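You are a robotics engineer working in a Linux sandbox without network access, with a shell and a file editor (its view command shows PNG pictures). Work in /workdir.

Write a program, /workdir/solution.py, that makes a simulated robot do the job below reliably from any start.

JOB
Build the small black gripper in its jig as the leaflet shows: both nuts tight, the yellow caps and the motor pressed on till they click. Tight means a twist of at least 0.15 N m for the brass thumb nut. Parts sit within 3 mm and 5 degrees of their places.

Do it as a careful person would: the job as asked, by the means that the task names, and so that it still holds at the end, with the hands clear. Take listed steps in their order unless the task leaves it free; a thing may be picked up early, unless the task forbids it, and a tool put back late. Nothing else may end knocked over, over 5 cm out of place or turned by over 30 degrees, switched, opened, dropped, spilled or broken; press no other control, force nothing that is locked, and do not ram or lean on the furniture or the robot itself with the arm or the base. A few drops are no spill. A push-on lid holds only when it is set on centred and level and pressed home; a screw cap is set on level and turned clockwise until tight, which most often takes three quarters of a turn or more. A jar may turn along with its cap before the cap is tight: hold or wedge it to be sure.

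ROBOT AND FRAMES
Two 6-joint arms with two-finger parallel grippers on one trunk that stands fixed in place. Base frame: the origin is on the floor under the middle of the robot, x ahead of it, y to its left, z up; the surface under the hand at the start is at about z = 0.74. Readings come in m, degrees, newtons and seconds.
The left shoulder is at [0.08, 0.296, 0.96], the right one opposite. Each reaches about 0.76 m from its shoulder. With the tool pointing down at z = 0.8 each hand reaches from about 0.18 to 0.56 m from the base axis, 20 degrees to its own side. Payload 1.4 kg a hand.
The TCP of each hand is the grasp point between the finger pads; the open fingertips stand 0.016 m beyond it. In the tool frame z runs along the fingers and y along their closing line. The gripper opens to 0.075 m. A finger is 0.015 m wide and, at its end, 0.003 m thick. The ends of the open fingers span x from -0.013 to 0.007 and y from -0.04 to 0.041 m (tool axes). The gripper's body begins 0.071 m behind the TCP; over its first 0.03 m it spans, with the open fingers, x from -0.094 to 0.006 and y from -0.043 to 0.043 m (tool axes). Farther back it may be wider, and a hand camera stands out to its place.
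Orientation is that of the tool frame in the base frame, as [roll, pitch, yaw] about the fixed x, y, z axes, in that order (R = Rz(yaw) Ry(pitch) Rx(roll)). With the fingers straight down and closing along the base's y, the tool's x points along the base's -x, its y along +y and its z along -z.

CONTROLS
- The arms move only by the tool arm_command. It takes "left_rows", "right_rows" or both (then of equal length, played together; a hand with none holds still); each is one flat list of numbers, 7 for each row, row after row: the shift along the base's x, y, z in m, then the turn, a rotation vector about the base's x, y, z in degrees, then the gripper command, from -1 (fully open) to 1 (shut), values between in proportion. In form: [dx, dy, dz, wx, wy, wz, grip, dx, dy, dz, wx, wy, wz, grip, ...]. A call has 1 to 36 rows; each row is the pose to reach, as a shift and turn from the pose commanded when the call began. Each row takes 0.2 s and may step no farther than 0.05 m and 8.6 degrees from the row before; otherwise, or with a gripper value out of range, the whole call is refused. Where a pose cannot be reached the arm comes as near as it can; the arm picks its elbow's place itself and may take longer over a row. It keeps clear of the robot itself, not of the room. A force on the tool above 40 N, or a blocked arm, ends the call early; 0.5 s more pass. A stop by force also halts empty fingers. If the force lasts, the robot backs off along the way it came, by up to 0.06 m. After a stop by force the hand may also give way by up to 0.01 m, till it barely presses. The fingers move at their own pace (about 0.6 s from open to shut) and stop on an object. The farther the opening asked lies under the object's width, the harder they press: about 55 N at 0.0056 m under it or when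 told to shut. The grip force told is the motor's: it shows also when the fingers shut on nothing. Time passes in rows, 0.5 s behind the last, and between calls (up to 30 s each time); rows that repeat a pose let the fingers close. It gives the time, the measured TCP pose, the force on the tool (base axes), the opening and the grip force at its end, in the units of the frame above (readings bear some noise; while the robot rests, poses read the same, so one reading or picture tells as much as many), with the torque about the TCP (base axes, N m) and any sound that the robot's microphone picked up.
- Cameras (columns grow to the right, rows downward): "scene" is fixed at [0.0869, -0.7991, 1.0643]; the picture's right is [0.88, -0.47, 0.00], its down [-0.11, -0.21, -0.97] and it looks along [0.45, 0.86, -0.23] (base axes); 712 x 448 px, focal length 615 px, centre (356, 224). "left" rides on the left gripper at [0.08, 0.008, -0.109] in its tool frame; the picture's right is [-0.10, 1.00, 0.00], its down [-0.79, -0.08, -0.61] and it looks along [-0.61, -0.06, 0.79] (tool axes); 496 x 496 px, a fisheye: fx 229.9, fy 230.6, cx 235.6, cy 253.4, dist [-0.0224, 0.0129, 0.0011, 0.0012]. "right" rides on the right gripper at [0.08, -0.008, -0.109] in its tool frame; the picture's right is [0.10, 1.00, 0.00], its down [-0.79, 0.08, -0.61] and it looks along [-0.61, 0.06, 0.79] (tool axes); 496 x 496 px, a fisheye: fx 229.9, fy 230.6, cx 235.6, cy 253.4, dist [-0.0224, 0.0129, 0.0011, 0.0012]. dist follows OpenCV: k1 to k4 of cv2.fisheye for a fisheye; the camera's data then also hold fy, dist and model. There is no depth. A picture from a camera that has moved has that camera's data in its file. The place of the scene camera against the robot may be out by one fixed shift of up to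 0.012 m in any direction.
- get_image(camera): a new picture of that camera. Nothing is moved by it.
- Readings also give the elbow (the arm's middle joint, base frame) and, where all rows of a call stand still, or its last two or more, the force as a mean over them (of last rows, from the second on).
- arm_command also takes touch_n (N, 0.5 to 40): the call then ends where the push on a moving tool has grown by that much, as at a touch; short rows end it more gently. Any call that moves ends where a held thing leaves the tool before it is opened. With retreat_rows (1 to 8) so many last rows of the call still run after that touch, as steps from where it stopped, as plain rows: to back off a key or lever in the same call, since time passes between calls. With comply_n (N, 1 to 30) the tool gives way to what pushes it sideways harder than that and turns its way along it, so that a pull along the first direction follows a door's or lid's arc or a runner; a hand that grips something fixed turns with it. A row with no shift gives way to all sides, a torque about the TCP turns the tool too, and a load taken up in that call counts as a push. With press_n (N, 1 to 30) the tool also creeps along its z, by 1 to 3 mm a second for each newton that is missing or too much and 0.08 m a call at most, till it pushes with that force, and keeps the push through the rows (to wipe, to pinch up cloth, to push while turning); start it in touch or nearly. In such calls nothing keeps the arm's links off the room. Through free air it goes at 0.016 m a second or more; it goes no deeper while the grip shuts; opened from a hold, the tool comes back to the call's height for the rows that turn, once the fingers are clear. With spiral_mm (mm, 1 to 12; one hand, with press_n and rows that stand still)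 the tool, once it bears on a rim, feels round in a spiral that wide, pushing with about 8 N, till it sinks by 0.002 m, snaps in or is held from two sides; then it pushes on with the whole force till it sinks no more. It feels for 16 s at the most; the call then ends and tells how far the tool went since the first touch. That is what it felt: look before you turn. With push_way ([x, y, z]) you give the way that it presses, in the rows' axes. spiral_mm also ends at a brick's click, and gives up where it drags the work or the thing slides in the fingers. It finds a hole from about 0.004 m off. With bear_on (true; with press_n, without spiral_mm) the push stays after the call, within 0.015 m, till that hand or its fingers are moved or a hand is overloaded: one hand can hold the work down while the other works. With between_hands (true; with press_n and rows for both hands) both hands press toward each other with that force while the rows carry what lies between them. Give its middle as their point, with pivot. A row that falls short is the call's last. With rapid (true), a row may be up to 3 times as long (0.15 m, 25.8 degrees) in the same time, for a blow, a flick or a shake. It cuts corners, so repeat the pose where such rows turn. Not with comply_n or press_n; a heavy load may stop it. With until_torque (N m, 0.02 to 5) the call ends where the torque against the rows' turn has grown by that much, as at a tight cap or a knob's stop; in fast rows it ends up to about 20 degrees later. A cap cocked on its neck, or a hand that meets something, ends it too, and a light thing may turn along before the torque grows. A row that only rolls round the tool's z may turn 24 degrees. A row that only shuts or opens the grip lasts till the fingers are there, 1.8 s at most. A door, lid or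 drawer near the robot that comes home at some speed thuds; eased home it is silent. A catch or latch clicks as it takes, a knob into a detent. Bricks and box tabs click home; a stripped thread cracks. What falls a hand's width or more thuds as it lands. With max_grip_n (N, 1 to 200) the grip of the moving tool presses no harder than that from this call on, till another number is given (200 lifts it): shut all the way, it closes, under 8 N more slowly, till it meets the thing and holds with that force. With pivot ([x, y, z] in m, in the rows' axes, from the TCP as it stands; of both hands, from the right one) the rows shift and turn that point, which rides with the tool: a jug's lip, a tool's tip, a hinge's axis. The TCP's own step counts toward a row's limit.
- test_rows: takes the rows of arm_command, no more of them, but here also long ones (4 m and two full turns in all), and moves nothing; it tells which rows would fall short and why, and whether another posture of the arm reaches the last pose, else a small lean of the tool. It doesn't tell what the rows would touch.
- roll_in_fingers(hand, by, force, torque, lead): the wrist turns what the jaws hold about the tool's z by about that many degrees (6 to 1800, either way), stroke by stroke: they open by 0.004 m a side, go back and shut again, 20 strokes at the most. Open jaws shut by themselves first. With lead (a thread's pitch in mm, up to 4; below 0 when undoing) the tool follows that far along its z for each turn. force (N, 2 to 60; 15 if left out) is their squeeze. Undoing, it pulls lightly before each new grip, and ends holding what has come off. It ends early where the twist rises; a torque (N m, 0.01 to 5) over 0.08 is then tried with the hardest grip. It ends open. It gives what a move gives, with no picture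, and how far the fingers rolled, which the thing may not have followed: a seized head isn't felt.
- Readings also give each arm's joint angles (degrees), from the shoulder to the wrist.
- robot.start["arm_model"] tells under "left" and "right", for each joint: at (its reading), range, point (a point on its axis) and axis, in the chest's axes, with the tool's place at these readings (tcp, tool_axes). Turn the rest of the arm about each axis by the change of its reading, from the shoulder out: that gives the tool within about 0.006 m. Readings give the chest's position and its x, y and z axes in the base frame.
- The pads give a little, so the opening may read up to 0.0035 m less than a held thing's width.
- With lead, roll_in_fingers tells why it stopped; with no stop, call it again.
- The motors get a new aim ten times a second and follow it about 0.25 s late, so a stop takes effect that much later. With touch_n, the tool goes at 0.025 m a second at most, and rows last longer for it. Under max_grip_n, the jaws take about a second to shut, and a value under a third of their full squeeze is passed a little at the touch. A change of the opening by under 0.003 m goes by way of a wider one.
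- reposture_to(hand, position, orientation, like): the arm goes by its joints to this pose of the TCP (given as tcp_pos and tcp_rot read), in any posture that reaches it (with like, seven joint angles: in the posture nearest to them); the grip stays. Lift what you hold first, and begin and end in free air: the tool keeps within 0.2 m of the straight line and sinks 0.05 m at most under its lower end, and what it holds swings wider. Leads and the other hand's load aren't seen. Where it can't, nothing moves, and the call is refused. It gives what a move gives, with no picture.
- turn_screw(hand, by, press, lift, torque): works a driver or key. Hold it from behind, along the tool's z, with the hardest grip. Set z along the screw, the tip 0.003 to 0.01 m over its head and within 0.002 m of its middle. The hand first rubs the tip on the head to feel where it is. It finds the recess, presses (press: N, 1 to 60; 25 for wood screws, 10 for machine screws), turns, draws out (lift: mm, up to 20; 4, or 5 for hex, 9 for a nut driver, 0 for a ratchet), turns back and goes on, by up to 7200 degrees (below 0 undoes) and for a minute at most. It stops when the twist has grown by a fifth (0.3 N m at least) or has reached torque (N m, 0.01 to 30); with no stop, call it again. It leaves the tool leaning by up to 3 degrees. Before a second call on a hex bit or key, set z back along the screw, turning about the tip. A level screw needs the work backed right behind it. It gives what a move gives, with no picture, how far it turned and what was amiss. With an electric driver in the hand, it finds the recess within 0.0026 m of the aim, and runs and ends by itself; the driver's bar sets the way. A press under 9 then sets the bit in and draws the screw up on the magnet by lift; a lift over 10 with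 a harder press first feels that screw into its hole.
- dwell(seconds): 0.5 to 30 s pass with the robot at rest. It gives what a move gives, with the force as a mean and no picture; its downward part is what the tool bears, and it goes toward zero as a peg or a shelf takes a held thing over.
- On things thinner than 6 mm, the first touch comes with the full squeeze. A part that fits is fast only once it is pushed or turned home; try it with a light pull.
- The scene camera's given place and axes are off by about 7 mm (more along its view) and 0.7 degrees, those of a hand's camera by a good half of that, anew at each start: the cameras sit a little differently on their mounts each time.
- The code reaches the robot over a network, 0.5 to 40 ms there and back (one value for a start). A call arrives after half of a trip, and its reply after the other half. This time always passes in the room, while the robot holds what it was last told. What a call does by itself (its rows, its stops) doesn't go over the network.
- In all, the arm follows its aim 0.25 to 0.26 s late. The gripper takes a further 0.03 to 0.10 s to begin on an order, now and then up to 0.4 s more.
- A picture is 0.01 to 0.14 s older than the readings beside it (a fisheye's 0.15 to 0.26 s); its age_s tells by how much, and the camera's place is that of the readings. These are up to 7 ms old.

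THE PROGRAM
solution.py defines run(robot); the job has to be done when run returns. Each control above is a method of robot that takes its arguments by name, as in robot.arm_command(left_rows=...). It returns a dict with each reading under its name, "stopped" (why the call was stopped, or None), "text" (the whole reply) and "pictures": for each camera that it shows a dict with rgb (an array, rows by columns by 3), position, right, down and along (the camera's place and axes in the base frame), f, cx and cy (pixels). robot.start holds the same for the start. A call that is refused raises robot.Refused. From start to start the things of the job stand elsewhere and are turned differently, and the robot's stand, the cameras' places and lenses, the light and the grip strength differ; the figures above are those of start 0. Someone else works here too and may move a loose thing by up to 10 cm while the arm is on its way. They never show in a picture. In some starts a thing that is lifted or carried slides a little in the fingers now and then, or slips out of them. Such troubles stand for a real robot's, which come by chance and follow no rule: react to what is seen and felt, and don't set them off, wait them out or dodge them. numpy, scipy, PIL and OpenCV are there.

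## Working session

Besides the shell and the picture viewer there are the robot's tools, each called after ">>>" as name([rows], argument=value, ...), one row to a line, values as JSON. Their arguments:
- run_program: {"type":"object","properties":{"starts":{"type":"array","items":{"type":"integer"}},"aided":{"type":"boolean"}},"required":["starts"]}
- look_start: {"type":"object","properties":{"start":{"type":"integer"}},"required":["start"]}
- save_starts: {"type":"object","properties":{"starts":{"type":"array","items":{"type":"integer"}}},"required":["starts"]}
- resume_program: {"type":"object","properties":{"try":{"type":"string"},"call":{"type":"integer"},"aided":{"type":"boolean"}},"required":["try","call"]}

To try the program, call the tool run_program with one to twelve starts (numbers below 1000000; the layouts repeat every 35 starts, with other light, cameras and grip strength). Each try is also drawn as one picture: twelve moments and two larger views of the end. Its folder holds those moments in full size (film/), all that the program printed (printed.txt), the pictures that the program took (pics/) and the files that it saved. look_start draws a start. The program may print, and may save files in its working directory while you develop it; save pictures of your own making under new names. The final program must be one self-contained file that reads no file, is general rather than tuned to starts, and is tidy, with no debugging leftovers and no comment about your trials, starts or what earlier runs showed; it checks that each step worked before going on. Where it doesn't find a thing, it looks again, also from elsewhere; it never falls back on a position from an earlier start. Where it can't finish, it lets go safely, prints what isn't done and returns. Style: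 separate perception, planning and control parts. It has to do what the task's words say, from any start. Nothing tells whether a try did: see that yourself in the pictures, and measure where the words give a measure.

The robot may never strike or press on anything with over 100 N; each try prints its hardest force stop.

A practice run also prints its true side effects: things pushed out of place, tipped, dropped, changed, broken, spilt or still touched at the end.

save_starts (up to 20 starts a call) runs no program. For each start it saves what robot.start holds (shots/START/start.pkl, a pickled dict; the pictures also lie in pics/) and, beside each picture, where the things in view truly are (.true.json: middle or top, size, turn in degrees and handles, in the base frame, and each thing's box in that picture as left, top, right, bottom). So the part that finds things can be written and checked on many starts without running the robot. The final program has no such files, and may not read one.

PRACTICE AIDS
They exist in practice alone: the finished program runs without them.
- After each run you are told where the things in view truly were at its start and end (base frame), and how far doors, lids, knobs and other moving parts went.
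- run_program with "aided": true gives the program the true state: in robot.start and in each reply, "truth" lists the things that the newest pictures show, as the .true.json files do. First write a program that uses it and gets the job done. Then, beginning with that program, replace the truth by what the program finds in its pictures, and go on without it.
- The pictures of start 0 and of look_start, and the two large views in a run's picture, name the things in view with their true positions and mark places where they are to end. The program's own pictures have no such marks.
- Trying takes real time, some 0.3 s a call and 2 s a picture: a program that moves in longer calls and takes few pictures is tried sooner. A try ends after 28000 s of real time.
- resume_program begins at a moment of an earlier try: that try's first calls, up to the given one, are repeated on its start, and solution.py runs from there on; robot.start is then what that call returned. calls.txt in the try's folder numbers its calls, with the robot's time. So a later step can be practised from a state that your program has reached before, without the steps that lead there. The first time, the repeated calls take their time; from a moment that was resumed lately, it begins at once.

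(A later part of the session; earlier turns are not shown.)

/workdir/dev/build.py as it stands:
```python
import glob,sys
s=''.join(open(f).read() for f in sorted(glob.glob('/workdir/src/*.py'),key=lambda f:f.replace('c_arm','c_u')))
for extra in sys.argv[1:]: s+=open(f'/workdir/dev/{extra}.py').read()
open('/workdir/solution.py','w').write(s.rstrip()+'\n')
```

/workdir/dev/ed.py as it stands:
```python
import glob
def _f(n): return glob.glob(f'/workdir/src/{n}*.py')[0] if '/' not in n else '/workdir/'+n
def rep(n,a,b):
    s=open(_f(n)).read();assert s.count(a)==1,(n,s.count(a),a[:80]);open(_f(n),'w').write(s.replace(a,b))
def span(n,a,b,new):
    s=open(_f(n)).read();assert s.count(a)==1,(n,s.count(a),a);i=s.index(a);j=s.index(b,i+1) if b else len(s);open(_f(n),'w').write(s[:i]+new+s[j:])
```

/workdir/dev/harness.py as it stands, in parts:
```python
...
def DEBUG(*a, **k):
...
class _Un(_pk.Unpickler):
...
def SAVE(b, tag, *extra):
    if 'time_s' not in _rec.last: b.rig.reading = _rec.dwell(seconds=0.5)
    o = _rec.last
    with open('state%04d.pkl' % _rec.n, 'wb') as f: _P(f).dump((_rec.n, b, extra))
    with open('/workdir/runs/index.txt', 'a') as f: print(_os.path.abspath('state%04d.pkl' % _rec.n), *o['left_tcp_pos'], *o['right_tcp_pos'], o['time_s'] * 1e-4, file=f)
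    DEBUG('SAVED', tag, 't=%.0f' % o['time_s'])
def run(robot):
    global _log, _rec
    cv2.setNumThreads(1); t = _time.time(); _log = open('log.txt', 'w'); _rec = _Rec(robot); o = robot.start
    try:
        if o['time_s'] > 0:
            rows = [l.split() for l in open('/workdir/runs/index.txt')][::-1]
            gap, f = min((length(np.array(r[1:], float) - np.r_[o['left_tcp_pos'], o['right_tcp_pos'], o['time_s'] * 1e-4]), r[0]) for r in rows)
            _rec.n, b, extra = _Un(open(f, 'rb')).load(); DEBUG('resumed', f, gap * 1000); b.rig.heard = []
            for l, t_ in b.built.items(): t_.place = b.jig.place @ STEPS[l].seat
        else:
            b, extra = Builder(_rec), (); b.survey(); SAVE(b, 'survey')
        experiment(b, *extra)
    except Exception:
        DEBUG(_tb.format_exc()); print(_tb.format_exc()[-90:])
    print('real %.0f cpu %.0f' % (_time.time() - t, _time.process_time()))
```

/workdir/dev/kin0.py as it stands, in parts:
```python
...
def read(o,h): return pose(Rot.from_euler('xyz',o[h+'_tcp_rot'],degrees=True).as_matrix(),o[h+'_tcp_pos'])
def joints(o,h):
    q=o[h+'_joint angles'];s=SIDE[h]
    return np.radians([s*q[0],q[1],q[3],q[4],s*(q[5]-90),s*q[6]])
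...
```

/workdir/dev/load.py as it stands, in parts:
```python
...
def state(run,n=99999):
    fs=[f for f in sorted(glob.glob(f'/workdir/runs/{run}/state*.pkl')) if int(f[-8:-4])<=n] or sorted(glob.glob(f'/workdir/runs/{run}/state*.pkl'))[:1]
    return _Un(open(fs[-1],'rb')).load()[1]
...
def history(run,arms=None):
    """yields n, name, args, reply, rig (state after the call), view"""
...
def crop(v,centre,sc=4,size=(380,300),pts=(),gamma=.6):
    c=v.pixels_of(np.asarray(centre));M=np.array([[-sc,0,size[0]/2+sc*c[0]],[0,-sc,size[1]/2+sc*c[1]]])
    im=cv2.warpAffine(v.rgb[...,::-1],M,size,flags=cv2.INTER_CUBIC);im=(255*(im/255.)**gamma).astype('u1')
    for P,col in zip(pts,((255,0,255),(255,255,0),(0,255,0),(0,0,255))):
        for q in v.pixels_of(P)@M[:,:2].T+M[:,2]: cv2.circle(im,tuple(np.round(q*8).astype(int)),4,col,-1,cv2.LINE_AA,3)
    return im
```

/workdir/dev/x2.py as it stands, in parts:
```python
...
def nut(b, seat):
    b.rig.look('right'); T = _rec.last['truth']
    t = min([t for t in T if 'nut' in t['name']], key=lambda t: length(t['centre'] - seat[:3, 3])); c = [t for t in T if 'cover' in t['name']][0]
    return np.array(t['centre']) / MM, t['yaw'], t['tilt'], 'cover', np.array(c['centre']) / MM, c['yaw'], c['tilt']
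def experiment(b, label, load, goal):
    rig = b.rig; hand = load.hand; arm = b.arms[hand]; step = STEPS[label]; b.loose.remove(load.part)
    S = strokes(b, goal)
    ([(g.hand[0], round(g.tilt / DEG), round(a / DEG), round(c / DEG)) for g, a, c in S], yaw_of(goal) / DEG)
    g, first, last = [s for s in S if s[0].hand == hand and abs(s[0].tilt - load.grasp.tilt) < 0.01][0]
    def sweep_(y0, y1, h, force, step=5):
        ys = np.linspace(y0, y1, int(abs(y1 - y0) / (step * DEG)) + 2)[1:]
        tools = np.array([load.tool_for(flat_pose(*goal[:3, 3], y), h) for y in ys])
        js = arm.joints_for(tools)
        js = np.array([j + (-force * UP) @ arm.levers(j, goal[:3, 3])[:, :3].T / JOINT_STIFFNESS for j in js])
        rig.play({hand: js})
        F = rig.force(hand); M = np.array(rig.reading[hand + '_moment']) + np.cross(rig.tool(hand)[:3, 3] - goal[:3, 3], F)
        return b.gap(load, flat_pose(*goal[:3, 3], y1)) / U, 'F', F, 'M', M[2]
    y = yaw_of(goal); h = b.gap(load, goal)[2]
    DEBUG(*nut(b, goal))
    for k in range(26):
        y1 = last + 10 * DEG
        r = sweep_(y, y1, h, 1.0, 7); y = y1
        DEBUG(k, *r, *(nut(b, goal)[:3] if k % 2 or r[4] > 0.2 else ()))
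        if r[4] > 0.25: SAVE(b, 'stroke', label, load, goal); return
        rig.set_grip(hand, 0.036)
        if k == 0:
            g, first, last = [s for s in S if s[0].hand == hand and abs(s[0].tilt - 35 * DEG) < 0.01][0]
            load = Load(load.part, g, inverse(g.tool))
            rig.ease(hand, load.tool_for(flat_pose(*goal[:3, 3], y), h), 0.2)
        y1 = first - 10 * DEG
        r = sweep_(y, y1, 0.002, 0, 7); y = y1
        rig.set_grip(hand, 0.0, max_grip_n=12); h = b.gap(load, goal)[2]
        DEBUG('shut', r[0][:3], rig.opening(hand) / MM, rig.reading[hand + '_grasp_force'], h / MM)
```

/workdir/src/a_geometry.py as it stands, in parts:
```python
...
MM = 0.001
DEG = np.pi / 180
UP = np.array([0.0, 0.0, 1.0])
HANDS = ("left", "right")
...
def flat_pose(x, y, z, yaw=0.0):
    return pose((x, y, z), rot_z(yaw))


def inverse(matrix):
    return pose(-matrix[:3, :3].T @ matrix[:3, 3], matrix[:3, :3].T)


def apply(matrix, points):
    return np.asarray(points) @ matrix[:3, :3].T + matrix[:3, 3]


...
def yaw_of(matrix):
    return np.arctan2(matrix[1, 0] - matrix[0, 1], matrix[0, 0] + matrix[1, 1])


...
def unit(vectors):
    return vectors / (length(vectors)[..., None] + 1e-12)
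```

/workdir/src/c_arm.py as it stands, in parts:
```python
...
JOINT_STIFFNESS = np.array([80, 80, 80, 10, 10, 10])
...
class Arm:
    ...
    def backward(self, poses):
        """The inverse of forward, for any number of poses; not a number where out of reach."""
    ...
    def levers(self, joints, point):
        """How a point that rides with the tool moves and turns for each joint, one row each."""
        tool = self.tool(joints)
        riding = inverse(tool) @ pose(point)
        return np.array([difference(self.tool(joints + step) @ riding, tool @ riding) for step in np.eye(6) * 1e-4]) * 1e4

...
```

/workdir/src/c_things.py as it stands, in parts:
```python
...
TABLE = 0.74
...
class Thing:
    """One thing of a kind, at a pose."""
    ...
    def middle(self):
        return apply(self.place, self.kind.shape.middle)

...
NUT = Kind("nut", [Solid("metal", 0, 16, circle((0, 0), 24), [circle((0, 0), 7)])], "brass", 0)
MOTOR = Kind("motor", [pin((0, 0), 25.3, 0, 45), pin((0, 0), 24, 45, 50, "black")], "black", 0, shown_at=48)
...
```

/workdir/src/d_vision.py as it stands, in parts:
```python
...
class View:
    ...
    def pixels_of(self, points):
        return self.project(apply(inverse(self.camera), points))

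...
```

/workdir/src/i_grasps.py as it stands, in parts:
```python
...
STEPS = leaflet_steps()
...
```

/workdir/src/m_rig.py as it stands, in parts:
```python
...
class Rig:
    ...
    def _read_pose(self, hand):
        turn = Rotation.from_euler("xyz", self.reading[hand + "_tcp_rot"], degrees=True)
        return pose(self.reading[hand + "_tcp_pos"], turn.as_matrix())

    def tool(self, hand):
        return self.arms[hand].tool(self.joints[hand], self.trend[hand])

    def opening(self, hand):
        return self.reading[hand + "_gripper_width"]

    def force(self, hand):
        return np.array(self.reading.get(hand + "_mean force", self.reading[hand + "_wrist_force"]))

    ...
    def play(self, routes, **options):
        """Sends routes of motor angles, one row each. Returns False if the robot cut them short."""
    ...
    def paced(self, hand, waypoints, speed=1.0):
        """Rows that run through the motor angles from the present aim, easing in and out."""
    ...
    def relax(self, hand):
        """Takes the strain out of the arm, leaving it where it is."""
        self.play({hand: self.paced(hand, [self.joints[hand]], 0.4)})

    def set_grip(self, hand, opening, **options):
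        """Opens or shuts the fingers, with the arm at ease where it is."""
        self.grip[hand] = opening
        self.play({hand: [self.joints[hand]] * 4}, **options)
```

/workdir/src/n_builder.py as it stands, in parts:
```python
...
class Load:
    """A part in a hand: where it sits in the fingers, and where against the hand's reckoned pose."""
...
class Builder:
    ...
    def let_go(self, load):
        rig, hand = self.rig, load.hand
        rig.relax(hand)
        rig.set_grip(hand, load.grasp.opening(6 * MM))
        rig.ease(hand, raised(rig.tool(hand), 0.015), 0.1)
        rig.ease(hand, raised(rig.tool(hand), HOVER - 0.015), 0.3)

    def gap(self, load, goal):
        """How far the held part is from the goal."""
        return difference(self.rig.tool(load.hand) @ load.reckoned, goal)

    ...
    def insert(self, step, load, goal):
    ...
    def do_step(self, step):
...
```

```bash
cd /workdir && W=300 dev/lg 022_start41 | sed 's/\.0*\b\([] ]\)/\1/g'
```

```text
720 resumed /workdir/runs/019_start41/state0720.pkl .63
721 [551 -19 787] -56 1 cover [575 -66 770] -89 0
722 0 [.5 .5 7 .3 -.1 .4] F [-1 -1.3 .8] M .07
726 shut [-.4 1.8 5.4] 22 15.70 5.75
728 1 [2.2 -.2 4.1 .6 -.3 .4] F [-4.9 -5.4 1] M .12 [551 -20 786] 177 0
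731 shut [-.8 .8 4.6] 23.30 12.10 6.38
732 2 [1.5 .3 5.5 .6 -.2 .2] F [-5.4 -5 -1] M .10
735 shut [-1.4 1 4] 22.40 16.20 2.73
737 3 [1.4 .3 1.8 .5 .1 0] F [-5.4 -5.1 .1] M .11 [551 -20 786] -45 0
740 shut [-.8 2.7 5] 23.30 12.70 5.79
741 4 [1.7 .1 4.5 .5 0 .1] F [-5.9 -6.4 .3] M .10
744 shut [-.5 .5 5.2] 22.70 8.20 5.34
746 5 [1.1 0 4.1 .8 0 .3] F [-1.7 -1.4 .1] M .05 [551 -20 785] 94 0
749 shut [-2.1 2.2 4.9] 23.10 15 4.43
750 6 [1.4 .2 3.1 .5 -.1 -.1] F [-3.9 -3.5 -.2] M .12
753 shut [-1.2 1 5.2] 23 14 6.47
755 7 [2 -.3 6.2 .6 -.4 .2] F [-2.1 -2.4 -.5] M .05 [551 -20 785] -124 0
758 shut [-1 1.9 5.7] 22.60 9.10 3.76
759 8 [1.1 .4 2.1 .6 -.1 .3] F [-7 -6.6 -.4] M .15
762 shut [-1.2 .6 4.5] 23.50 13.50 5.11
764 9 [.4 .4 3.8 .7 -.1 .5] F [-3.9 -3.8 -.6] M .14 [551 -20 784] 24 0
767 shut [-1.4 2.1 4.3] 22.40 15.30 7.16
768 10 [1.6 .2 5.5 .8 -.2 .3] F [-2.1 -2.3 .9] M .06
771 shut [-.4 2 5.8] 23.10 12.30 6.24
773 11 [2.3 .1 5.7 .7 -.3 .3] F [2.5 .7 .3] M .07 [551 -20 783] 162 0
776 shut [-.4 1.2 4.6] 22.70 9.50 4.96
777 12 [1.5 .1 4.2 .8 -.4 .1] F [-5.7 -5.3 -.1] M .12
780 shut [-1.3 2.6 6.5] 22.70 14 5.99
782 13 [.4 .6 4.4 .8 .1 .3] F [-5.3 -4.7 .3] M .14 [551 -20 783] -47 0
785 shut [-.9 1.8 5.8] 23.10 14.90 6.74
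786 14 [2.5 -.5 6 .7 -.3 .3] F [-3.8 -3.5 .2] M .05
789 shut [-.8 1.1 5.6] 22.60 8.30 5.16
791 15 [.1 1 3.7 .7 .3 .6] F [1.3 -.9 .1] M .05 [551 -20 782] 91 0
794 shut [-.7 1.2 6.1] 23.10 11.90 5.72
795 16 [-1.1 1.4 4.5 .7 0 .6] F [-4.6 -3.7 .3] M .11
798 shut [-1.4 1.6 4.9] 23.10 14.40 5.94
800 17 [2.3 -.1 4.8 .7 -.2 .2] F [-4.5 -3.9 0] M .08 [551 -20 782] -111 0
803 shut [-1.3 2.2 6.8] 22.50 7.10 5.90
804 18 [2.5 -1.9 4.2 .8 .1 .1] F [-5.2 -6.6 .1] M .12
807 shut [-.5 1.1 5] 23.10 13.20 4.40
809 19 [1.3 .4 3.1 .6 .2 .2] F [1.8 .2 -.1] M .08 [551 -20 781] 26 0
812 shut [-1.5 1.6 5] 22.60 13.30 3.12
813 20 [2.5 .2 2.3 .4 -.2 .8] F [-2 -1.5 .8] M .10
816 shut [-.9 1.3 5.9] 21.70 15.60 5.49
818 21 [-5.9 2.2 3.8 .6 1.2 .7] F [-6.1 -4.8 -.2] M .21 [553 -19 781] -79 0
821 shut [-1 1.8 5] 22.40 8.80 3.62
823 22 [2.2 -.6 3.3 .5 0 .9] F [-1.2 -2.3 .1] M .23 [553 -19 781] -80 0
826 shut [-.8 1 5.2] 22.50 7.80 5.83
828 23 [-4.5 2.3 3.4 .8 1.2 .8] F [-7 -5.2 1] M .22 [553 -19 781] -83 0
831 shut [-1.6 -.3 5.3] 22.70 8.70 5.83
832 24 [-5.3 2.2 3.7 .6 1.4 1.2] F [-.7 -.2 -.5] M .13
835 shut [-.5 2.4 5.2] 22.70 10.40 3.88
837 25 [-1.2 2.2 3.6 .7 .3 1.1] F [5.1 3.9 -.6] M .12 [553 -19 781] -83 0
840 shut [-.2 1.5 5.8] 22.70 12.90 4.05
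```

```bash
cd /workdir && cat > /tmp/e.py <<'EOF'
import sys; sys.path.insert(0,'/workdir/dev')
from ed import *
rep('dev/harness.py',"b.rig.heard = []\n","""b.rig.heard = []
            if gap > 0.0015:
                b.rig.reading = o; _rec.n += 1000
                for h in HANDS: b.rig.aim[h] = b.rig._read_pose(h); b.rig.joints[h] = b.arms[h].backward(b.rig.aim[h])
""")
rep('dev/harness.py',"            _rec.n, b, extra = _Un(open(f,","            if 'STATE' in globals(): gap, f = 1, STATE\n            _rec.n, b, extra = _Un(open(f,")
rep('dev/x2.py',"def sweep_(y0, y1, h, force, step=5):","def sweep_(y0, y1, h, force, step=5, **k):")
rep('dev/x2.py',"rig.play({hand: js})","rig.play({hand: js}, **k)")
span('dev/x2.py',"    y = yaw_of(goal); h",None,'''    g, first, last = [s for s in S if s[0].hand == hand and abs(s[0].tilt - 35 * DEG) < 0.01][0]
    load = Load(load.part, g, inverse(g.tool))
    rig.set_grip(hand, 0.0, max_grip_n=20)
    DEBUG('shut', rig.opening(hand) / MM, rig.reading[hand + '_grasp_force'], *nut(b, goal))
    h = b.gap(load, goal)[2]
    r = sweep_(first - 10 * DEG, last + 10 * DEG, h, 1.0, 7, until_torque=0.1)
    DEBUG(*r, *nut(b, goal))
    rig.set_grip(hand, 0.036)
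    y = yaw_of(rig.tool(hand) @ load.reckoned)
    sweep_(y, 40 * DEG, 0.002, 0, 7)
    rig.set_grip(hand, 0.0, max_grip_n=200)
    DEBUG('shut', rig.opening(hand) / MM, rig.reading[hand + '_grasp_force'], *nut(b, goal))
    for tq in (0.1, 0.2, 0.3, 0.3, 0.3, 0.4, 0.4, 0.5, 0.5, 0.6, 0.6, 0.8, 0.8, 1.0, 1.0, 1.2, 1.2):
        j = rig.joints[hand]; j = j + arm.levers(j, goal[:3, 3]) @ (0, 0, -1.5, 0, 0, -tq) / JOINT_STIFFNESS
        rig.play({hand: np.vstack([rig.paced(hand, [j], 0.2), j])})
        F = rig.force(hand); M = np.array(rig.reading[hand + '_moment']) + np.cross(rig.tool(hand)[:3, 3] - goal[:3, 3], F)
        DEBUG(tq, b.gap(load, flat_pose(*goal[:3, 3], 40 * DEG)) / U, F, M[2], *nut(b, goal)[1:])
        if rig.heard: break
    rig.relax(hand); b.let_go(load); b.built[label] = Thing(NUT, b.jig.place @ step.seat); SAVE(b, 'nut')
    b.do_step(STEPS['motor'])
STATE = '/workdir/runs/019_start41/state0720.pkl'
''')
EOF
python /tmp/e.py; python dev/build.py x2 harness && python -c "import solution"; grep -n "^81[4-8]\|^ *81[4-8]" runs/022_start41/calls.txt; tail -2 runs/022_start41/calls.txt
```

```text
814:814 1506.8 s arm_command
815:815 1510.5 s arm_command
816:816 1511.9 s arm_command
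817:817 1515.7 s arm_command
818:818 1515.7 s get_image
839 1563.3 s arm_command
840 1564.7 s arm_command
```

>>> resume_program(try="022_start41", call=816, aided=true)

```text
start 41: the program ran to its end; ended at 1582 s after 66 calls; force stops 0; side effects: grip motor is still touched; picture: runs/023_start41/film.png
truly, at the start (base frame, m): gripper body middle [0.642, 0.105, 0.757], turned -91.0 degrees; brass gear link middle [0.683, 0.255, 0.752], turned 63.0 degrees; idler link middle [0.42, 0.173, 0.752], turned 1.0 degrees; left gripper finger middle [0.645, 0.384, 0.753], turned 58.0 degrees; finger pad middle [0.387, 0.281, 0.748], turned 121.0 degrees; steel gear link middle [0.44, -0.239, 0.752], turned 3.0 degrees; idler link middle [0.393, -0.054, 0.752], turned 134.0 degrees; right gripper finger middle [0.325, -0.266, 0.753], turned 86.0 degrees; finger pad middle [0.401, -0.172, 0.748], turned -94.0 degrees; drive pinion middle [0.561, 0.306, 0.751], turned 39.0 degrees; gear sensor middle [0.56, 0.229, 0.744], turned 96.0 degrees; gripper cover middle [0.602, -0.239, 0.743], turned -144.0 degrees; pin cap middle [0.335, 0.33, 0.746], turned 151.0 degrees; pin cap middle [0.635, 0.191, 0.746], turned 45.0 degrees; brass thumb nut middle [0.352, -0.325, 0.748], turned -45.0 degrees; pin cap middle [0.578, -0.396, 0.746], turned 49.0 degrees
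truly, at the end (base frame, m): gripper body middle [0.566, -0.065, 0.768], turned -91.0 degrees; brass gear link middle [0.59, -0.037, 0.77], turned 50.0 degrees; idler link middle [0.617, -0.041, 0.77], turned 50.0 degrees; left gripper finger middle [0.645, -0.03, 0.779], turned -89.0 degrees; finger pad middle [0.68, -0.084, 0.789], turned 92.0 degrees; steel gear link middle [0.59, -0.094, 0.77], turned -50.0 degrees; idler link middle [0.617, -0.09, 0.77], turned -49.0 degrees; right gripper finger middle [0.644, -0.1, 0.779], turned -88.0 degrees; finger pad middle [0.675, -0.043, 0.782], turned -88.0 degrees; drive pinion middle [0.554, -0.049, 0.769], turned -18.0 degrees; gripper cover middle [0.576, -0.065, 0.77], turned -90.0 degrees; pin cap middle [0.631, -0.105, 0.782], turned 163.0 degrees; pin cap middle [0.607, -0.114, 0.781], turned 76.0 degrees; brass thumb nut middle [0.552, -0.019, 0.781], turned -90.0 degrees; pin cap middle [0.607, -0.017, 0.781], turned 58.0 degrees; pin cap middle [0.631, -0.025, 0.782], turned -99.0 degrees
ile "solution.py", line 1762, in insert
    raise RuntimeError("stop")
RuntimeError: stop

real 179 cpu 2
```

```bash
cd /workdir && W=420 dev/lg 023_start41 | sed 's/\.0*\b\([] ]\)/\1/g'
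```

```text
720 resumed /workdir/runs/019_start41/state0720.pkl 1000
1722 shut 21.60 17.50 [551 -20 781] -73 0 cover [576 -66 770] -90 0
1723 [t=1514] stopped in row 2 (right hand): the torque grew by the amount asked; the commanded pose is now the measured one
1724 [2.2 -.3 4.3 -.9 -.6 108.3] F [-3.2 -.7 -1] M -.12 [551 -19 781] -75 0 cover [576 -65 770] -89 0
1728 shut 21.50 58.90 [551 -19 781] -75 0 cover [576 -65 770] -89 0
1730 .10 [0 -.7 -1.2 -.4 .2 .2] [-.2 -.5 .1] -.02 -75 0 cover [576 -65 770] -89 0
1732 .20 [.3 -1.2 -1.3 -.4 .2 .1] [-.2 -.6 .2] .05 -75 0 cover [576 -65 770] -89 0
1734 .30 [.9 -2 -1.4 -.4 .1 -.3] [-.6 -.3 1.4] .02 -75 0 cover [576 -65 770] -90 0
1736 .30 [1.2 -2.5 -1.4 -.4 .1 -.7] [.6 1.3 .9] .06 -76 0 cover [576 -65 770] -90 0
1738 .30 [1.5 -2.5 -1.5 -.4 .2 -1.1] [.6 1.1 1.3] .05 -76 0 cover [576 -66 770] -90 0
1740 .40 [1.7 -2.7 -1.5 -.3 .2 -1.5] [1.4 1.9 1] .09 -76 0 cover [577 -66 770] -90 0
1742 .40 [2.2 -2.7 -1.4 -.3 .2 -2.1] [.4 .5 1.6] .11 -77 0 cover [576 -66 770] -91 0
1744 .50 [2.3 -3 -1.4 -.2 .3 -2.6] [.2 1.2 1.7] .16 -77 0 cover [576 -66 770] -91 0
1746 .50 [2.5 -3.3 -1.2 -.2 .4 -3.3] [.4 1.6 .9] .18 -77 0 cover [576 -66 770] -91 0
1748 .60 [2.5 -3.8 -1.5 -.2 .4 -4.1] [-1.4 .7 1.1] .18 -78 0 cover [576 -66 770] -91 0
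1750 .60 [2.8 -3.9 -1.6 -.1 .5 -4.9] [.9 1 2.4] .23 -78 0 cover [576 -66 770] -91 0
1752 .80 [2.7 -4.1 -1.5 -.1 .6 -6.6] [.5 1.2 3] .20 -80 0 cover [576 -66 770] -91 0
1754 .80 [2.6 -4 -1.4 -.1 .5 -8.2] [-.2 .7 .3] .25 -81 0 cover [576 -66 770] -91 0
1756 1 [2.8 -4.2 -1.3 .2 .7 -10.3] [-.5 1.3 3.1] .26 -83 0 cover [576 -66 770] -91 0
1758 1 [2.9 -4.2 -1.1 .2 .9 -12.4] [.3 1.9 1.5] .25 -85 0 cover [576 -66 770] -91 0
1760 1.20 [2.9 -4.3 -1.2 .5 1 -15.2] [-.9 .5 1.5] .34 -88 0 cover [576 -66 770] -91 0
1762 1.20 [2.8 -4.3 -1.1 .6 1 -17.7] [-.6 1.8 2.1] .33 -90 0 cover [576 -66 770] -91 0
1767 SAVED nut t=1550
1767 == motor left 25.30 35 True 1.82
1770 hover [-1.1 -.3 -1.5 0] .58
1773 touch [-.2 .1 -4 0 -.2 .2]
1774 floor -.50 [-2.8 .7 22 0 0 .1]
1777 shut 25.90 [-.9 0 .4 0 -.2 0] [-3.7 .4 .5 -.1 -1.6 0] .51 
1781 watch [-4.4 .7 .4 -.7 -.8 0] .57 seat [-.2 .6 0] cam [.8 -.6 .6]
1783 watch [-2.2 .4 0 -.3 -1.9 0] .60 seat [.7 1.2 0] cam [1.3 -1.2 -.7]
1784 SAVED above motor t=1577
1786 [t=1582] heard: snap
1786 stir 5 1.50 1.50 [-3.2 2.6 -4.4 .7 .4 0]
1786 peck [0 0 0] [1.3 -.8 .8] [-4.1 -.8 -4.4]
1786 SAVED on motor t=1582
1786 Traceback (most recent call last):
```

```bash
cd /workdir && python - <<'EOF'
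exec(open('/workdir/dev/load.py').read())
b=state('023_start41',1767)
m=[p for p in b.loose if p.kind is MOTOR][0]
ims=[]
for n,name,k,o,rig,v in history('023_start41'):
    if v is not None and n>767:
        print(n,[t for t in o['truth'] if 'motor' in t['name']])
        c=m.middle if n<779 else apply(rig.tool('left'),(0,0,0.015))
        ims.append(crop(v,c,3,(380,400)))
f=[cv2.imread(f'/workdir/runs/023_start41/fit{n}.jpg') for n in (1777,1783)]
cv2.imwrite('/tmp/a.png',np.vstack([np.hstack(ims),np.hstack(f)]))
import json
for f in glob.glob('/workdir/shots/*/pics/*.true.json'):
    t=[t for t in json.load(open(f))['things'] if 'motor' in t['name']]
    if t: print(t);break
EOF
```

```text
770 []
777 []
781 []
783 []
```

View /tmp/a.png

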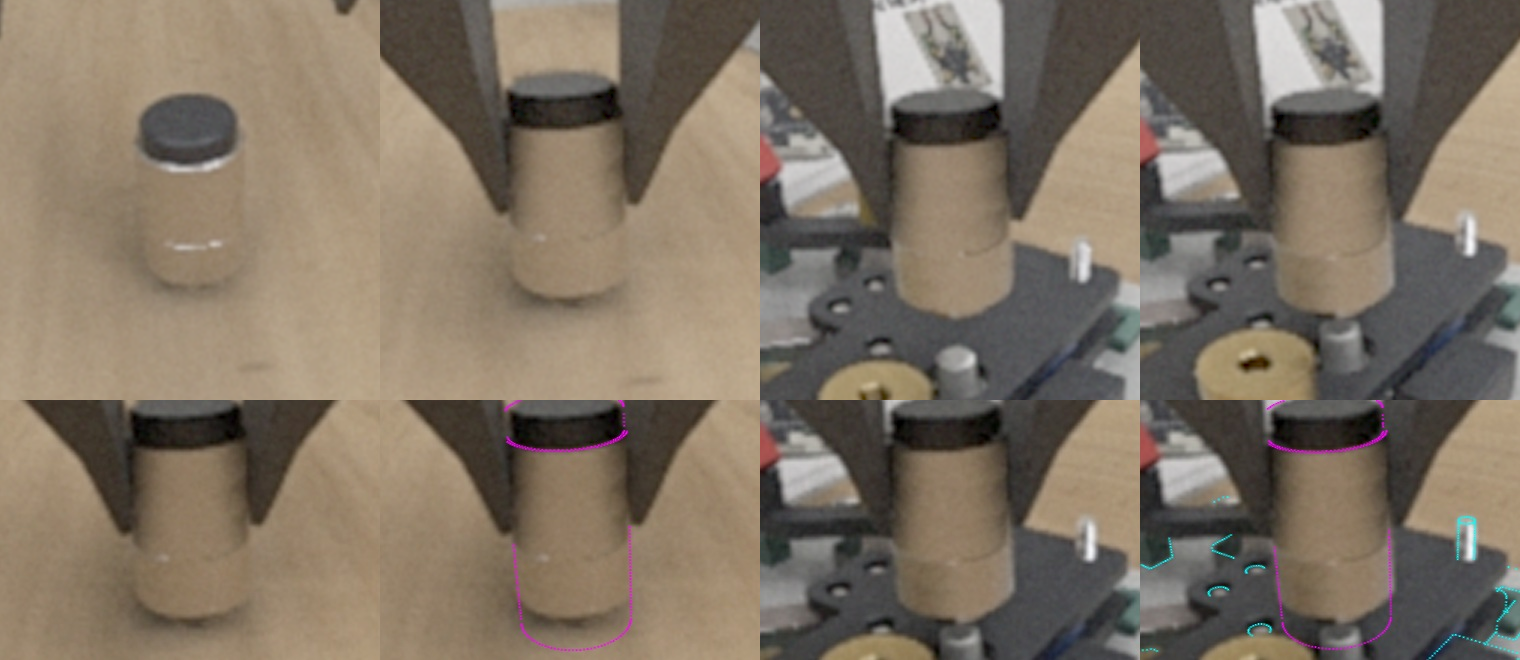

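```bash
cd /workdir && sed -n 1,75p src/b_shape.py | head -120 && python - <<'EOF'
exec(open('/workdir/dev/load.py').read())
from scipy.optimize import least_squares
b=state('023_start41',1767)
m=[p for p in b.loose if p.kind is MOTOR][0]
V={}
for n,name,k,o,rig,v in history('023_start41'):
    if v is not None and n in(770,777): V[n]=v
# picked from the montage (x within tile, y): top centre, top left/right, cap-bottom front, seam front, bottom front, left/right at seam
P={770:dict(top=(188,118),tl=(140,118),tr=(237,118),cb=(190,165),seam=(192,246),bot=(194,286),sl=(142,222),sr=(244,222),cl=(135,140),cr=(245,140)),
   777:dict(top=(562-380,86),tl=(507-380,89),tr=(617-380,85),cb=(563-380,129),seam=(567-380,242),bot=(569-380,299),sl=(509-380,228),sr=(625-380,225))}
def px(n,q):
    c=V[n].pixels_of(m.middle); return c-(np.array(q)-(190,200))/3
def res(x):
    X,Y,Y2,dc,zt,zc,d,zs,dg,zb=x; r=[]
    for n in V:
        v=V[n];c=np.array([X,Y,TABLE/MM-0.5])*MM; e=v.camera[:3,3]-c; f=unit(e*(1,1,0)); s=np.cross(UP,f); c=c+s*Y2*MM*(n==777)
        M=dict(top=(0,0,zt),tl=(0,-dc/2,zt),tr=(0,dc/2,zt),cb=(dc/2,0,zc),seam=(d/2,0,zs),bot=(dg/2,0,zb),sl=(0,-dg/2,zs),sr=(0,dg/2,zs),cl=(0,-d/2,zc),cr=(0,d/2,zc))
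        for k,q in P[n].items():
            e=v.pixels_of(c+MM*(M[k][0]*f+M[k][1]*s+M[k][2]*UP))-px(n,q)
            r+=list(e*((1,1) if k=='top' else (1,0.05) if k[1] in 'lr' else (0.1,1)))
    return r
o=least_squares(res,[*m.middle[:2]/MM,0,24,50,45,26,17,27,5]);print(o.x,m.middle/MM,np.abs(o.fun).max())
EOF
```

```text
# ======================================================================================
# Models of the things
# ======================================================================================


def arc(centre, radius, start, end, step=15):
    angles = np.linspace(start, end, max(2, round(abs(end - start) / step) + 1)) * DEG
    return np.asarray(centre) + radius * np.c_[np.cos(angles), np.sin(angles)]


def circle(centre, diameter):
    return arc(centre, diameter / 2, 0, 350, 10)


def rounded(corners, radii):
    """A polygon whose corners are rounded off with the given radii."""
    corners, points = np.asarray(corners, float), []
    for i, radius in enumerate(np.broadcast_to(radii, len(corners))):
        before = unit(corners[i] - corners[i - 1])
        after = unit(corners[(i + 1) % len(corners)] - corners[i])
        turn = np.arctan2(before[0] * after[1] - before[1] * after[0], before @ after)
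        inward = np.sign(turn) * np.array([-before[1], before[0]])
        centre = corners[i] + radius * (inward - before * abs(np.tan(turn / 2)))
        start = np.arctan2(-inward[1], -inward[0]) / DEG
        points += list(arc(centre, radius, start, start + turn / DEG)) if radius else [corners[i]]
    return np.array(points)


def box(x0, y0, x1, y1, radius=0):
    return rounded([(x0, y0), (x1, y0), (x1, y1), (x0, y1)], radius)


def mirrored(outline):
    return (np.asarray(outline) * (-1, 1))[::-1]


def teeth(count, root, tip, foot_width, tip_width, phase):
    """The outline of a spur gear, with one tooth at the angle phase (degrees)."""
    flank = np.array([(root, -foot_width / 2, 0), (tip, -tip_width / 2, 0),
                      (tip, tip_width / 2, 0), (root, foot_width / 2, 0)])
    return np.vstack([flank @ rot_z((phase + 360 * i / count) * DEG).T for i in range(count)])[:, :2]


class Solid:
    """An upright prism: a counter-clockwise outline with holes, between two heights (mm)."""

    def __init__(self, material, bottom, top, outline, holes=(), spacing=1.2):
        self.material, self.bottom, self.top, self.spacing = material, bottom, top, spacing
        self.outline, self.holes = np.asarray(outline, float), list(holes)

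    def mirror(self):
        return Solid(self.material, self.bottom, self.top, mirrored(self.outline),
                     [mirrored(hole) for hole in self.holes], self.spacing)

    def loops(self):
        return [self.outline] + [hole[::-1] for hole in self.holes]


class Edges:
    """Sample points on a thing's edges: place, direction, outward side and material."""

    def __init__(self, points, tangents, outward, materials):
        self.points, self.tangents, self.outward, self.materials = points, tangents, outward, materials

    def __len__(self):
        return len(self.points)

    def __getitem__(self, chosen):
        return Edges(self.points[chosen], self.tangents[chosen], self.outward[chosen], self.materials[chosen])


class Shape:
    """A rigid thing made of solids. It tells which edges a camera sees and what it hides."""

    CELL = 0.25 * MM
[480.08 142.39  -1.2   23.01  48.8   43.11  26.3   19.39  26.12   5.34] [482.35 142.92 761.55] 0.5035910784493467
```

```bash
cd /workdir && W=200 dev/lg 011_start52 40 | tail -12; cat src/f_detect.py
```

```text
 66 held at [.2 .5 1.4 -.2 -.3 -.1]
 72 seated [-.5 -.2 -.7 -.8 -.5 -.3] .53 seat [0 0 0]
 73 SAVED body t=109
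 73 == left gear link left 13.00 -10.00 True 2.12
 76 hover [-.6 -.1 -.7 0 0 -.4] .48
 77 down [-.1 .3 -1.1 .2 .2 0] [.5 .2 0]
 78 down [1.6 -.6 1.0 -.2 -.4 .1] [-.8 0 -.8]
 79 down [.7 -.2 -3.0 -.1 -.3 .1] [-1.7 -.1 3.3]
 80 shut 12.20 [.9 1.0 -1.4 .3 -.4 0] -.16
 81 lifted 12.20
 82 [t=128] stopped in row 23 (left hand): the held thing left the tool; the commanded pose is now the measured one
 82 Traceback (most recent call last):
# ======================================================================================
# Perception: finding the loose parts on the table
# ======================================================================================

# Colours against the table's, as logarithms: brightness, red over green, blue over green.
# Each range has the lowest and the highest values that count in full; brass may glint.
TONES = {
    "black": [((-2.5, -0.35, 0.05), (-0.55, -0.03, 0.5))],
    "steel": [((-0.3, -0.3, 0.16), (0.9, -0.09, 0.5))],
    "brass": [((-0.6, -0.12, -0.35), (0.6, 0.12, -0.125)), ((0.25, -0.15, -0.2), (0.8, -0.05, -0.03))],
    "white": [((0.0, -0.3, 0.15), (0.9, -0.09, 0.5))],
    "yellow": [((-0.3, -0.12, -1.8), (0.6, 0.1, -0.42))],
    "red": [((-2.0, 0.3, -0.05), (-0.3, 1.5, 0.5))],
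    "blue": [((-1.2, -1.2, 0.55), (0.1, -0.33, 1.5))],
}
TONE_SOFTNESS = np.array([0.22, 0.08, 0.09], np.float32)


class TopView:
    """Several views laid flat on the table, in colours that are relative to the table's own."""

    def __init__(self, views, grid, height=5 * MM):
        self.views, self.grid = views, grid
        points = grid.points(height)
        tones, weights = np.zeros(grid.shape + (3,), np.float32), np.zeros(grid.shape, np.float32)
        for view in views:
            pixels = view.pixels_of(points)
            rays = view.camera[:3, 3] - points
            weight = sample(view.free_pixels(), pixels) * (rays[..., 2] / np.sum(rays ** 2, -1)) ** 8
            tones += weight[..., None] * sample(table_tones(view), pixels)
            weights += weight
        self.tones = tones / np.maximum(weights, 1)[..., None]

    def evidence(self, tone):
        gaps = [(np.maximum(low - self.tones, self.tones - high) / TONE_SOFTNESS).max(-1) for low, high in np.float32(TONES[tone])]
        return np.clip(1 - np.min(gaps, 0), 0, 1)

    def candidates(self, kind, most):
        """The poses where the kind's outline best matches its colour, as (match, pose)."""
        evidence, peaks = self.evidence(kind.tone), []
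        for yaw, pattern in outline_patterns(kind, self.grid.cell):
            match = cv2.filter2D(evidence, -1, pattern, borderType=cv2.BORDER_CONSTANT)
            tops = (match > 0.25) & (match == cv2.dilate(match, np.ones((9, 9))))
            peaks += [(value, *place, yaw) for value, place in zip(match[tops], self.grid.places[tops])]
        chosen = []
        for value, x, y, yaw in sorted(peaks, reverse=True):
            if len(chosen) < most and not any(np.hypot(x - other[1], y - other[2]) < 15 * MM
                                              and abs(wrapped(yaw - other[3], kind.period or 1)) < 50 * DEG for other in chosen):
                chosen.append((value, x, y, yaw))
        return [(value, flat_pose(x, y, TABLE, yaw) @ pose(-kind.shape.middle * (1, 1, 0))) for value, x, y, yaw in chosen]


@functools.lru_cache(maxsize=3)
def table_tones(view):
    """The picture in tones that are zero on the bare table."""
    red, green, blue = np.moveaxis(np.log(view.rgb + np.float32(12)), -1, 0)
    tones = np.dstack([green, red - green, blue - green])
    coarse = cv2.resize(tones, None, fx=0.25, fy=0.25, interpolation=cv2.INTER_AREA)
    wood = (view.free_pixels()[2::4, 2::4] > 0) & (coarse[..., 1] - coarse[..., 2] > 0.36)
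    table = np.zeros_like(coarse) + np.median(coarse[wood] if wood.any() else coarse.reshape(-1, 3), 0)
    for tolerance in ((0.5, 0.07, 0.09), (0.25, 0.05, 0.06)):
        wood = (length((coarse - table) / tolerance) < 1).astype(np.float32)
        share = cv2.GaussianBlur(wood, (0, 0), 6)[..., None] + 0.02
        table += cv2.GaussianBlur((coarse - table) * wood[..., None], (0, 0), 6) / share
    return tones - cv2.resize(table, tones.shape[:2])


@functools.lru_cache(maxsize=None)
def outline_patterns(kind, cell):
    """Weights that are positive on the part as seen from above and negative around it, for each turn."""
    reach = cell * np.ceil((kind.shape.radius + 7 * MM) / cell)
    patch = Grid((-reach, -reach), (reach + cell / 2, reach + cell / 2), cell)
    patterns = []
    for yaw in np.linspace(0, kind.period, max(1, round(kind.period * kind.shape.radius / (6 * MM))), endpoint=False):
        inside = kind.shape.height_at(patch.points(0) @ rot_z(yaw) + kind.shape.middle) > 0
        gap = ndimage.distance_transform_edt(~inside) * cell
        around = (gap > 2.5 * MM) & (gap < 7 * MM)
        patterns.append((yaw, np.float32(inside / inside.sum() - around / around.sum())))
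    return patterns


def nearest_views(views, point, most):
    def sees(view):
        hand, place = view.own_hand(4 * MM)
        into = inverse(view.camera @ place)
        return view.shows(view.pixels_of(point)) and not hand.hides(apply(into, [point]), apply(into, view.camera[:3, 3]))[0]

    return sorted(filter(sees, views), key=lambda view: length(view.camera[:3, 3] - point))[:most]


def fit_upright(kind, guess, views, span=5 * MM, depth=2 * MM, scatter=1.0):
    """The pose of an upright part near the guess, and how well its edges are borne out."""
    def sighting(view, i):
        return Sighting(view, kind.shape, lambda x: inverse(view.camera) @ nudged(guess, np.r_[x[:3] + x[i:i + 3], 0, 0, x[3]]),
                        [view.own_hand()])

    sightings = [sighting(view, 4 + 3 * i) for i, view in enumerate(views)]
    turn = min(kind.period / 2, 0.8 * span / kind.shape.radius)
    steps = lattice((span, span / 4), (span, span / 4), None, (turn, turn / 3) if turn else None)
    start, _ = sweep(sightings, np.zeros(4 + 3 * len(views)), np.pad(steps, ((0, 0), (0, 3 * len(views)))))
    x, _ = align(sightings, [span, span, depth, turn + 1e-6] + [scatter * ARM_SCATTER[0]] * 3 * len(views), start, (4, 3))
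    return nudged(guess, np.r_[x[:3], 0, 0, x[3]]), mean_support(sightings)


def find_parts(views, grid, wanted, taken):
    """Finds upright parts. wanted maps kinds to their number, and taken lists things that are known."""
    flat, found = TopView(views, grid), []
    for kind, count in wanted.items():
        top_view = flat if kind.shown_at < 15 * MM else TopView(views, grid, kind.shown_at)
        for match, guess in top_view.candidates(kind, 2 * count + 3 if kind.period > np.pi else count + 3):
            closest = nearest_views(views, apply(guess, kind.shape.middle), 3)
            if closest and not any(thing.overlaps(Thing(kind, guess)) for thing in taken):
                place, support = fit_upright(kind, guess, closest, scatter=2.0)
                found.append(Thing(kind, place, match * support))
    chosen = []
    for part in sorted(found, key=lambda part: -part.score):
        if part.score > 0.15 and sum(other.kind is part.kind for other in chosen) < wanted[part.kind] \
                and not any(other.overlaps(part) for other in chosen):
            chosen.append(part)
    return chosen


def bare_table(view, points):
    """For each point: 1 if the view shows bare table behind it, -1 if something else, 0 if nothing."""
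    tones = table_tones(view)
    other = length(np.dstack([tones[..., 0] + 0.1, tones[..., 1:]]) / (0.6, 0.08, 0.09)) > 1
    other = cv2.dilate(cv2.medianBlur(other.astype(np.uint8), 3), np.ones((3, 3)))
    verdicts = view.free_pixels() * (1 - 2 * other.astype(np.float32))
    return np.array([sample(verdicts, view.pixels_of(layer)) for layer in points]).round().astype(np.int8)


def survey_surroundings(views, grid, things):
    """Where the table is, and the heights of all on it that is not among the things.

    Space is free where some view shows bare table through it. Thin shiny things escape that
    test, so the middle of every broad patch counts as tall. A leaflet is a ramp.
    """
    layers = [grid.points(level) for level in np.arange(0, 0.1, 0.01)]
    free, solid = np.zeros((2, len(layers)) + grid.shape, bool)
    for view in views:
        verdicts = bare_table(view, layers)
        free, solid = free | (verdicts > 0), solid | (verdicts < 0)
    beyond_front = np.maximum.accumulate(free[0].mean(1) > 0.3)
    within_left = np.maximum.accumulate(free[0].mean(0)[::-1] > 0.3)[::-1]
    table = ndimage.binary_erosion(np.outer(beyond_front, within_left), iterations=3, border_value=1)
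    known = np.zeros(grid.shape, bool)
    for thing in things:
        known[grid.cells(apply(thing.place, thing.kind.shape.sole))] = True
    unknown = table & solid[0] & ~free[0] & ~ndimage.binary_dilation(known, iterations=2)
    unknown = ndimage.binary_opening(ndimage.binary_closing(unknown), np.ones((2, 2)))
    heights = np.logical_and.accumulate(~free, 0).sum(0) * 0.01 * unknown
    broad = ndimage.distance_transform_edt(unknown) * grid.cell > 0.021
    heights[ndimage.binary_dilation(broad) | (heights > 0.095)] = 0.2
    blobs, count = ndimage.label(unknown)
    for blob in (blobs == number for number in range(1, count + 1)):
        if blob.sum() * grid.cell ** 2 > 0.02:
            ramp = (np.cumsum(blob, 0) - 1) * grid.cell / np.tan(LEAFLET_LEAN)
            heights[blob] = ndimage.maximum_filter1d(ramp, 9, 1)[blob] + 3 * MM
    return table, heights
```

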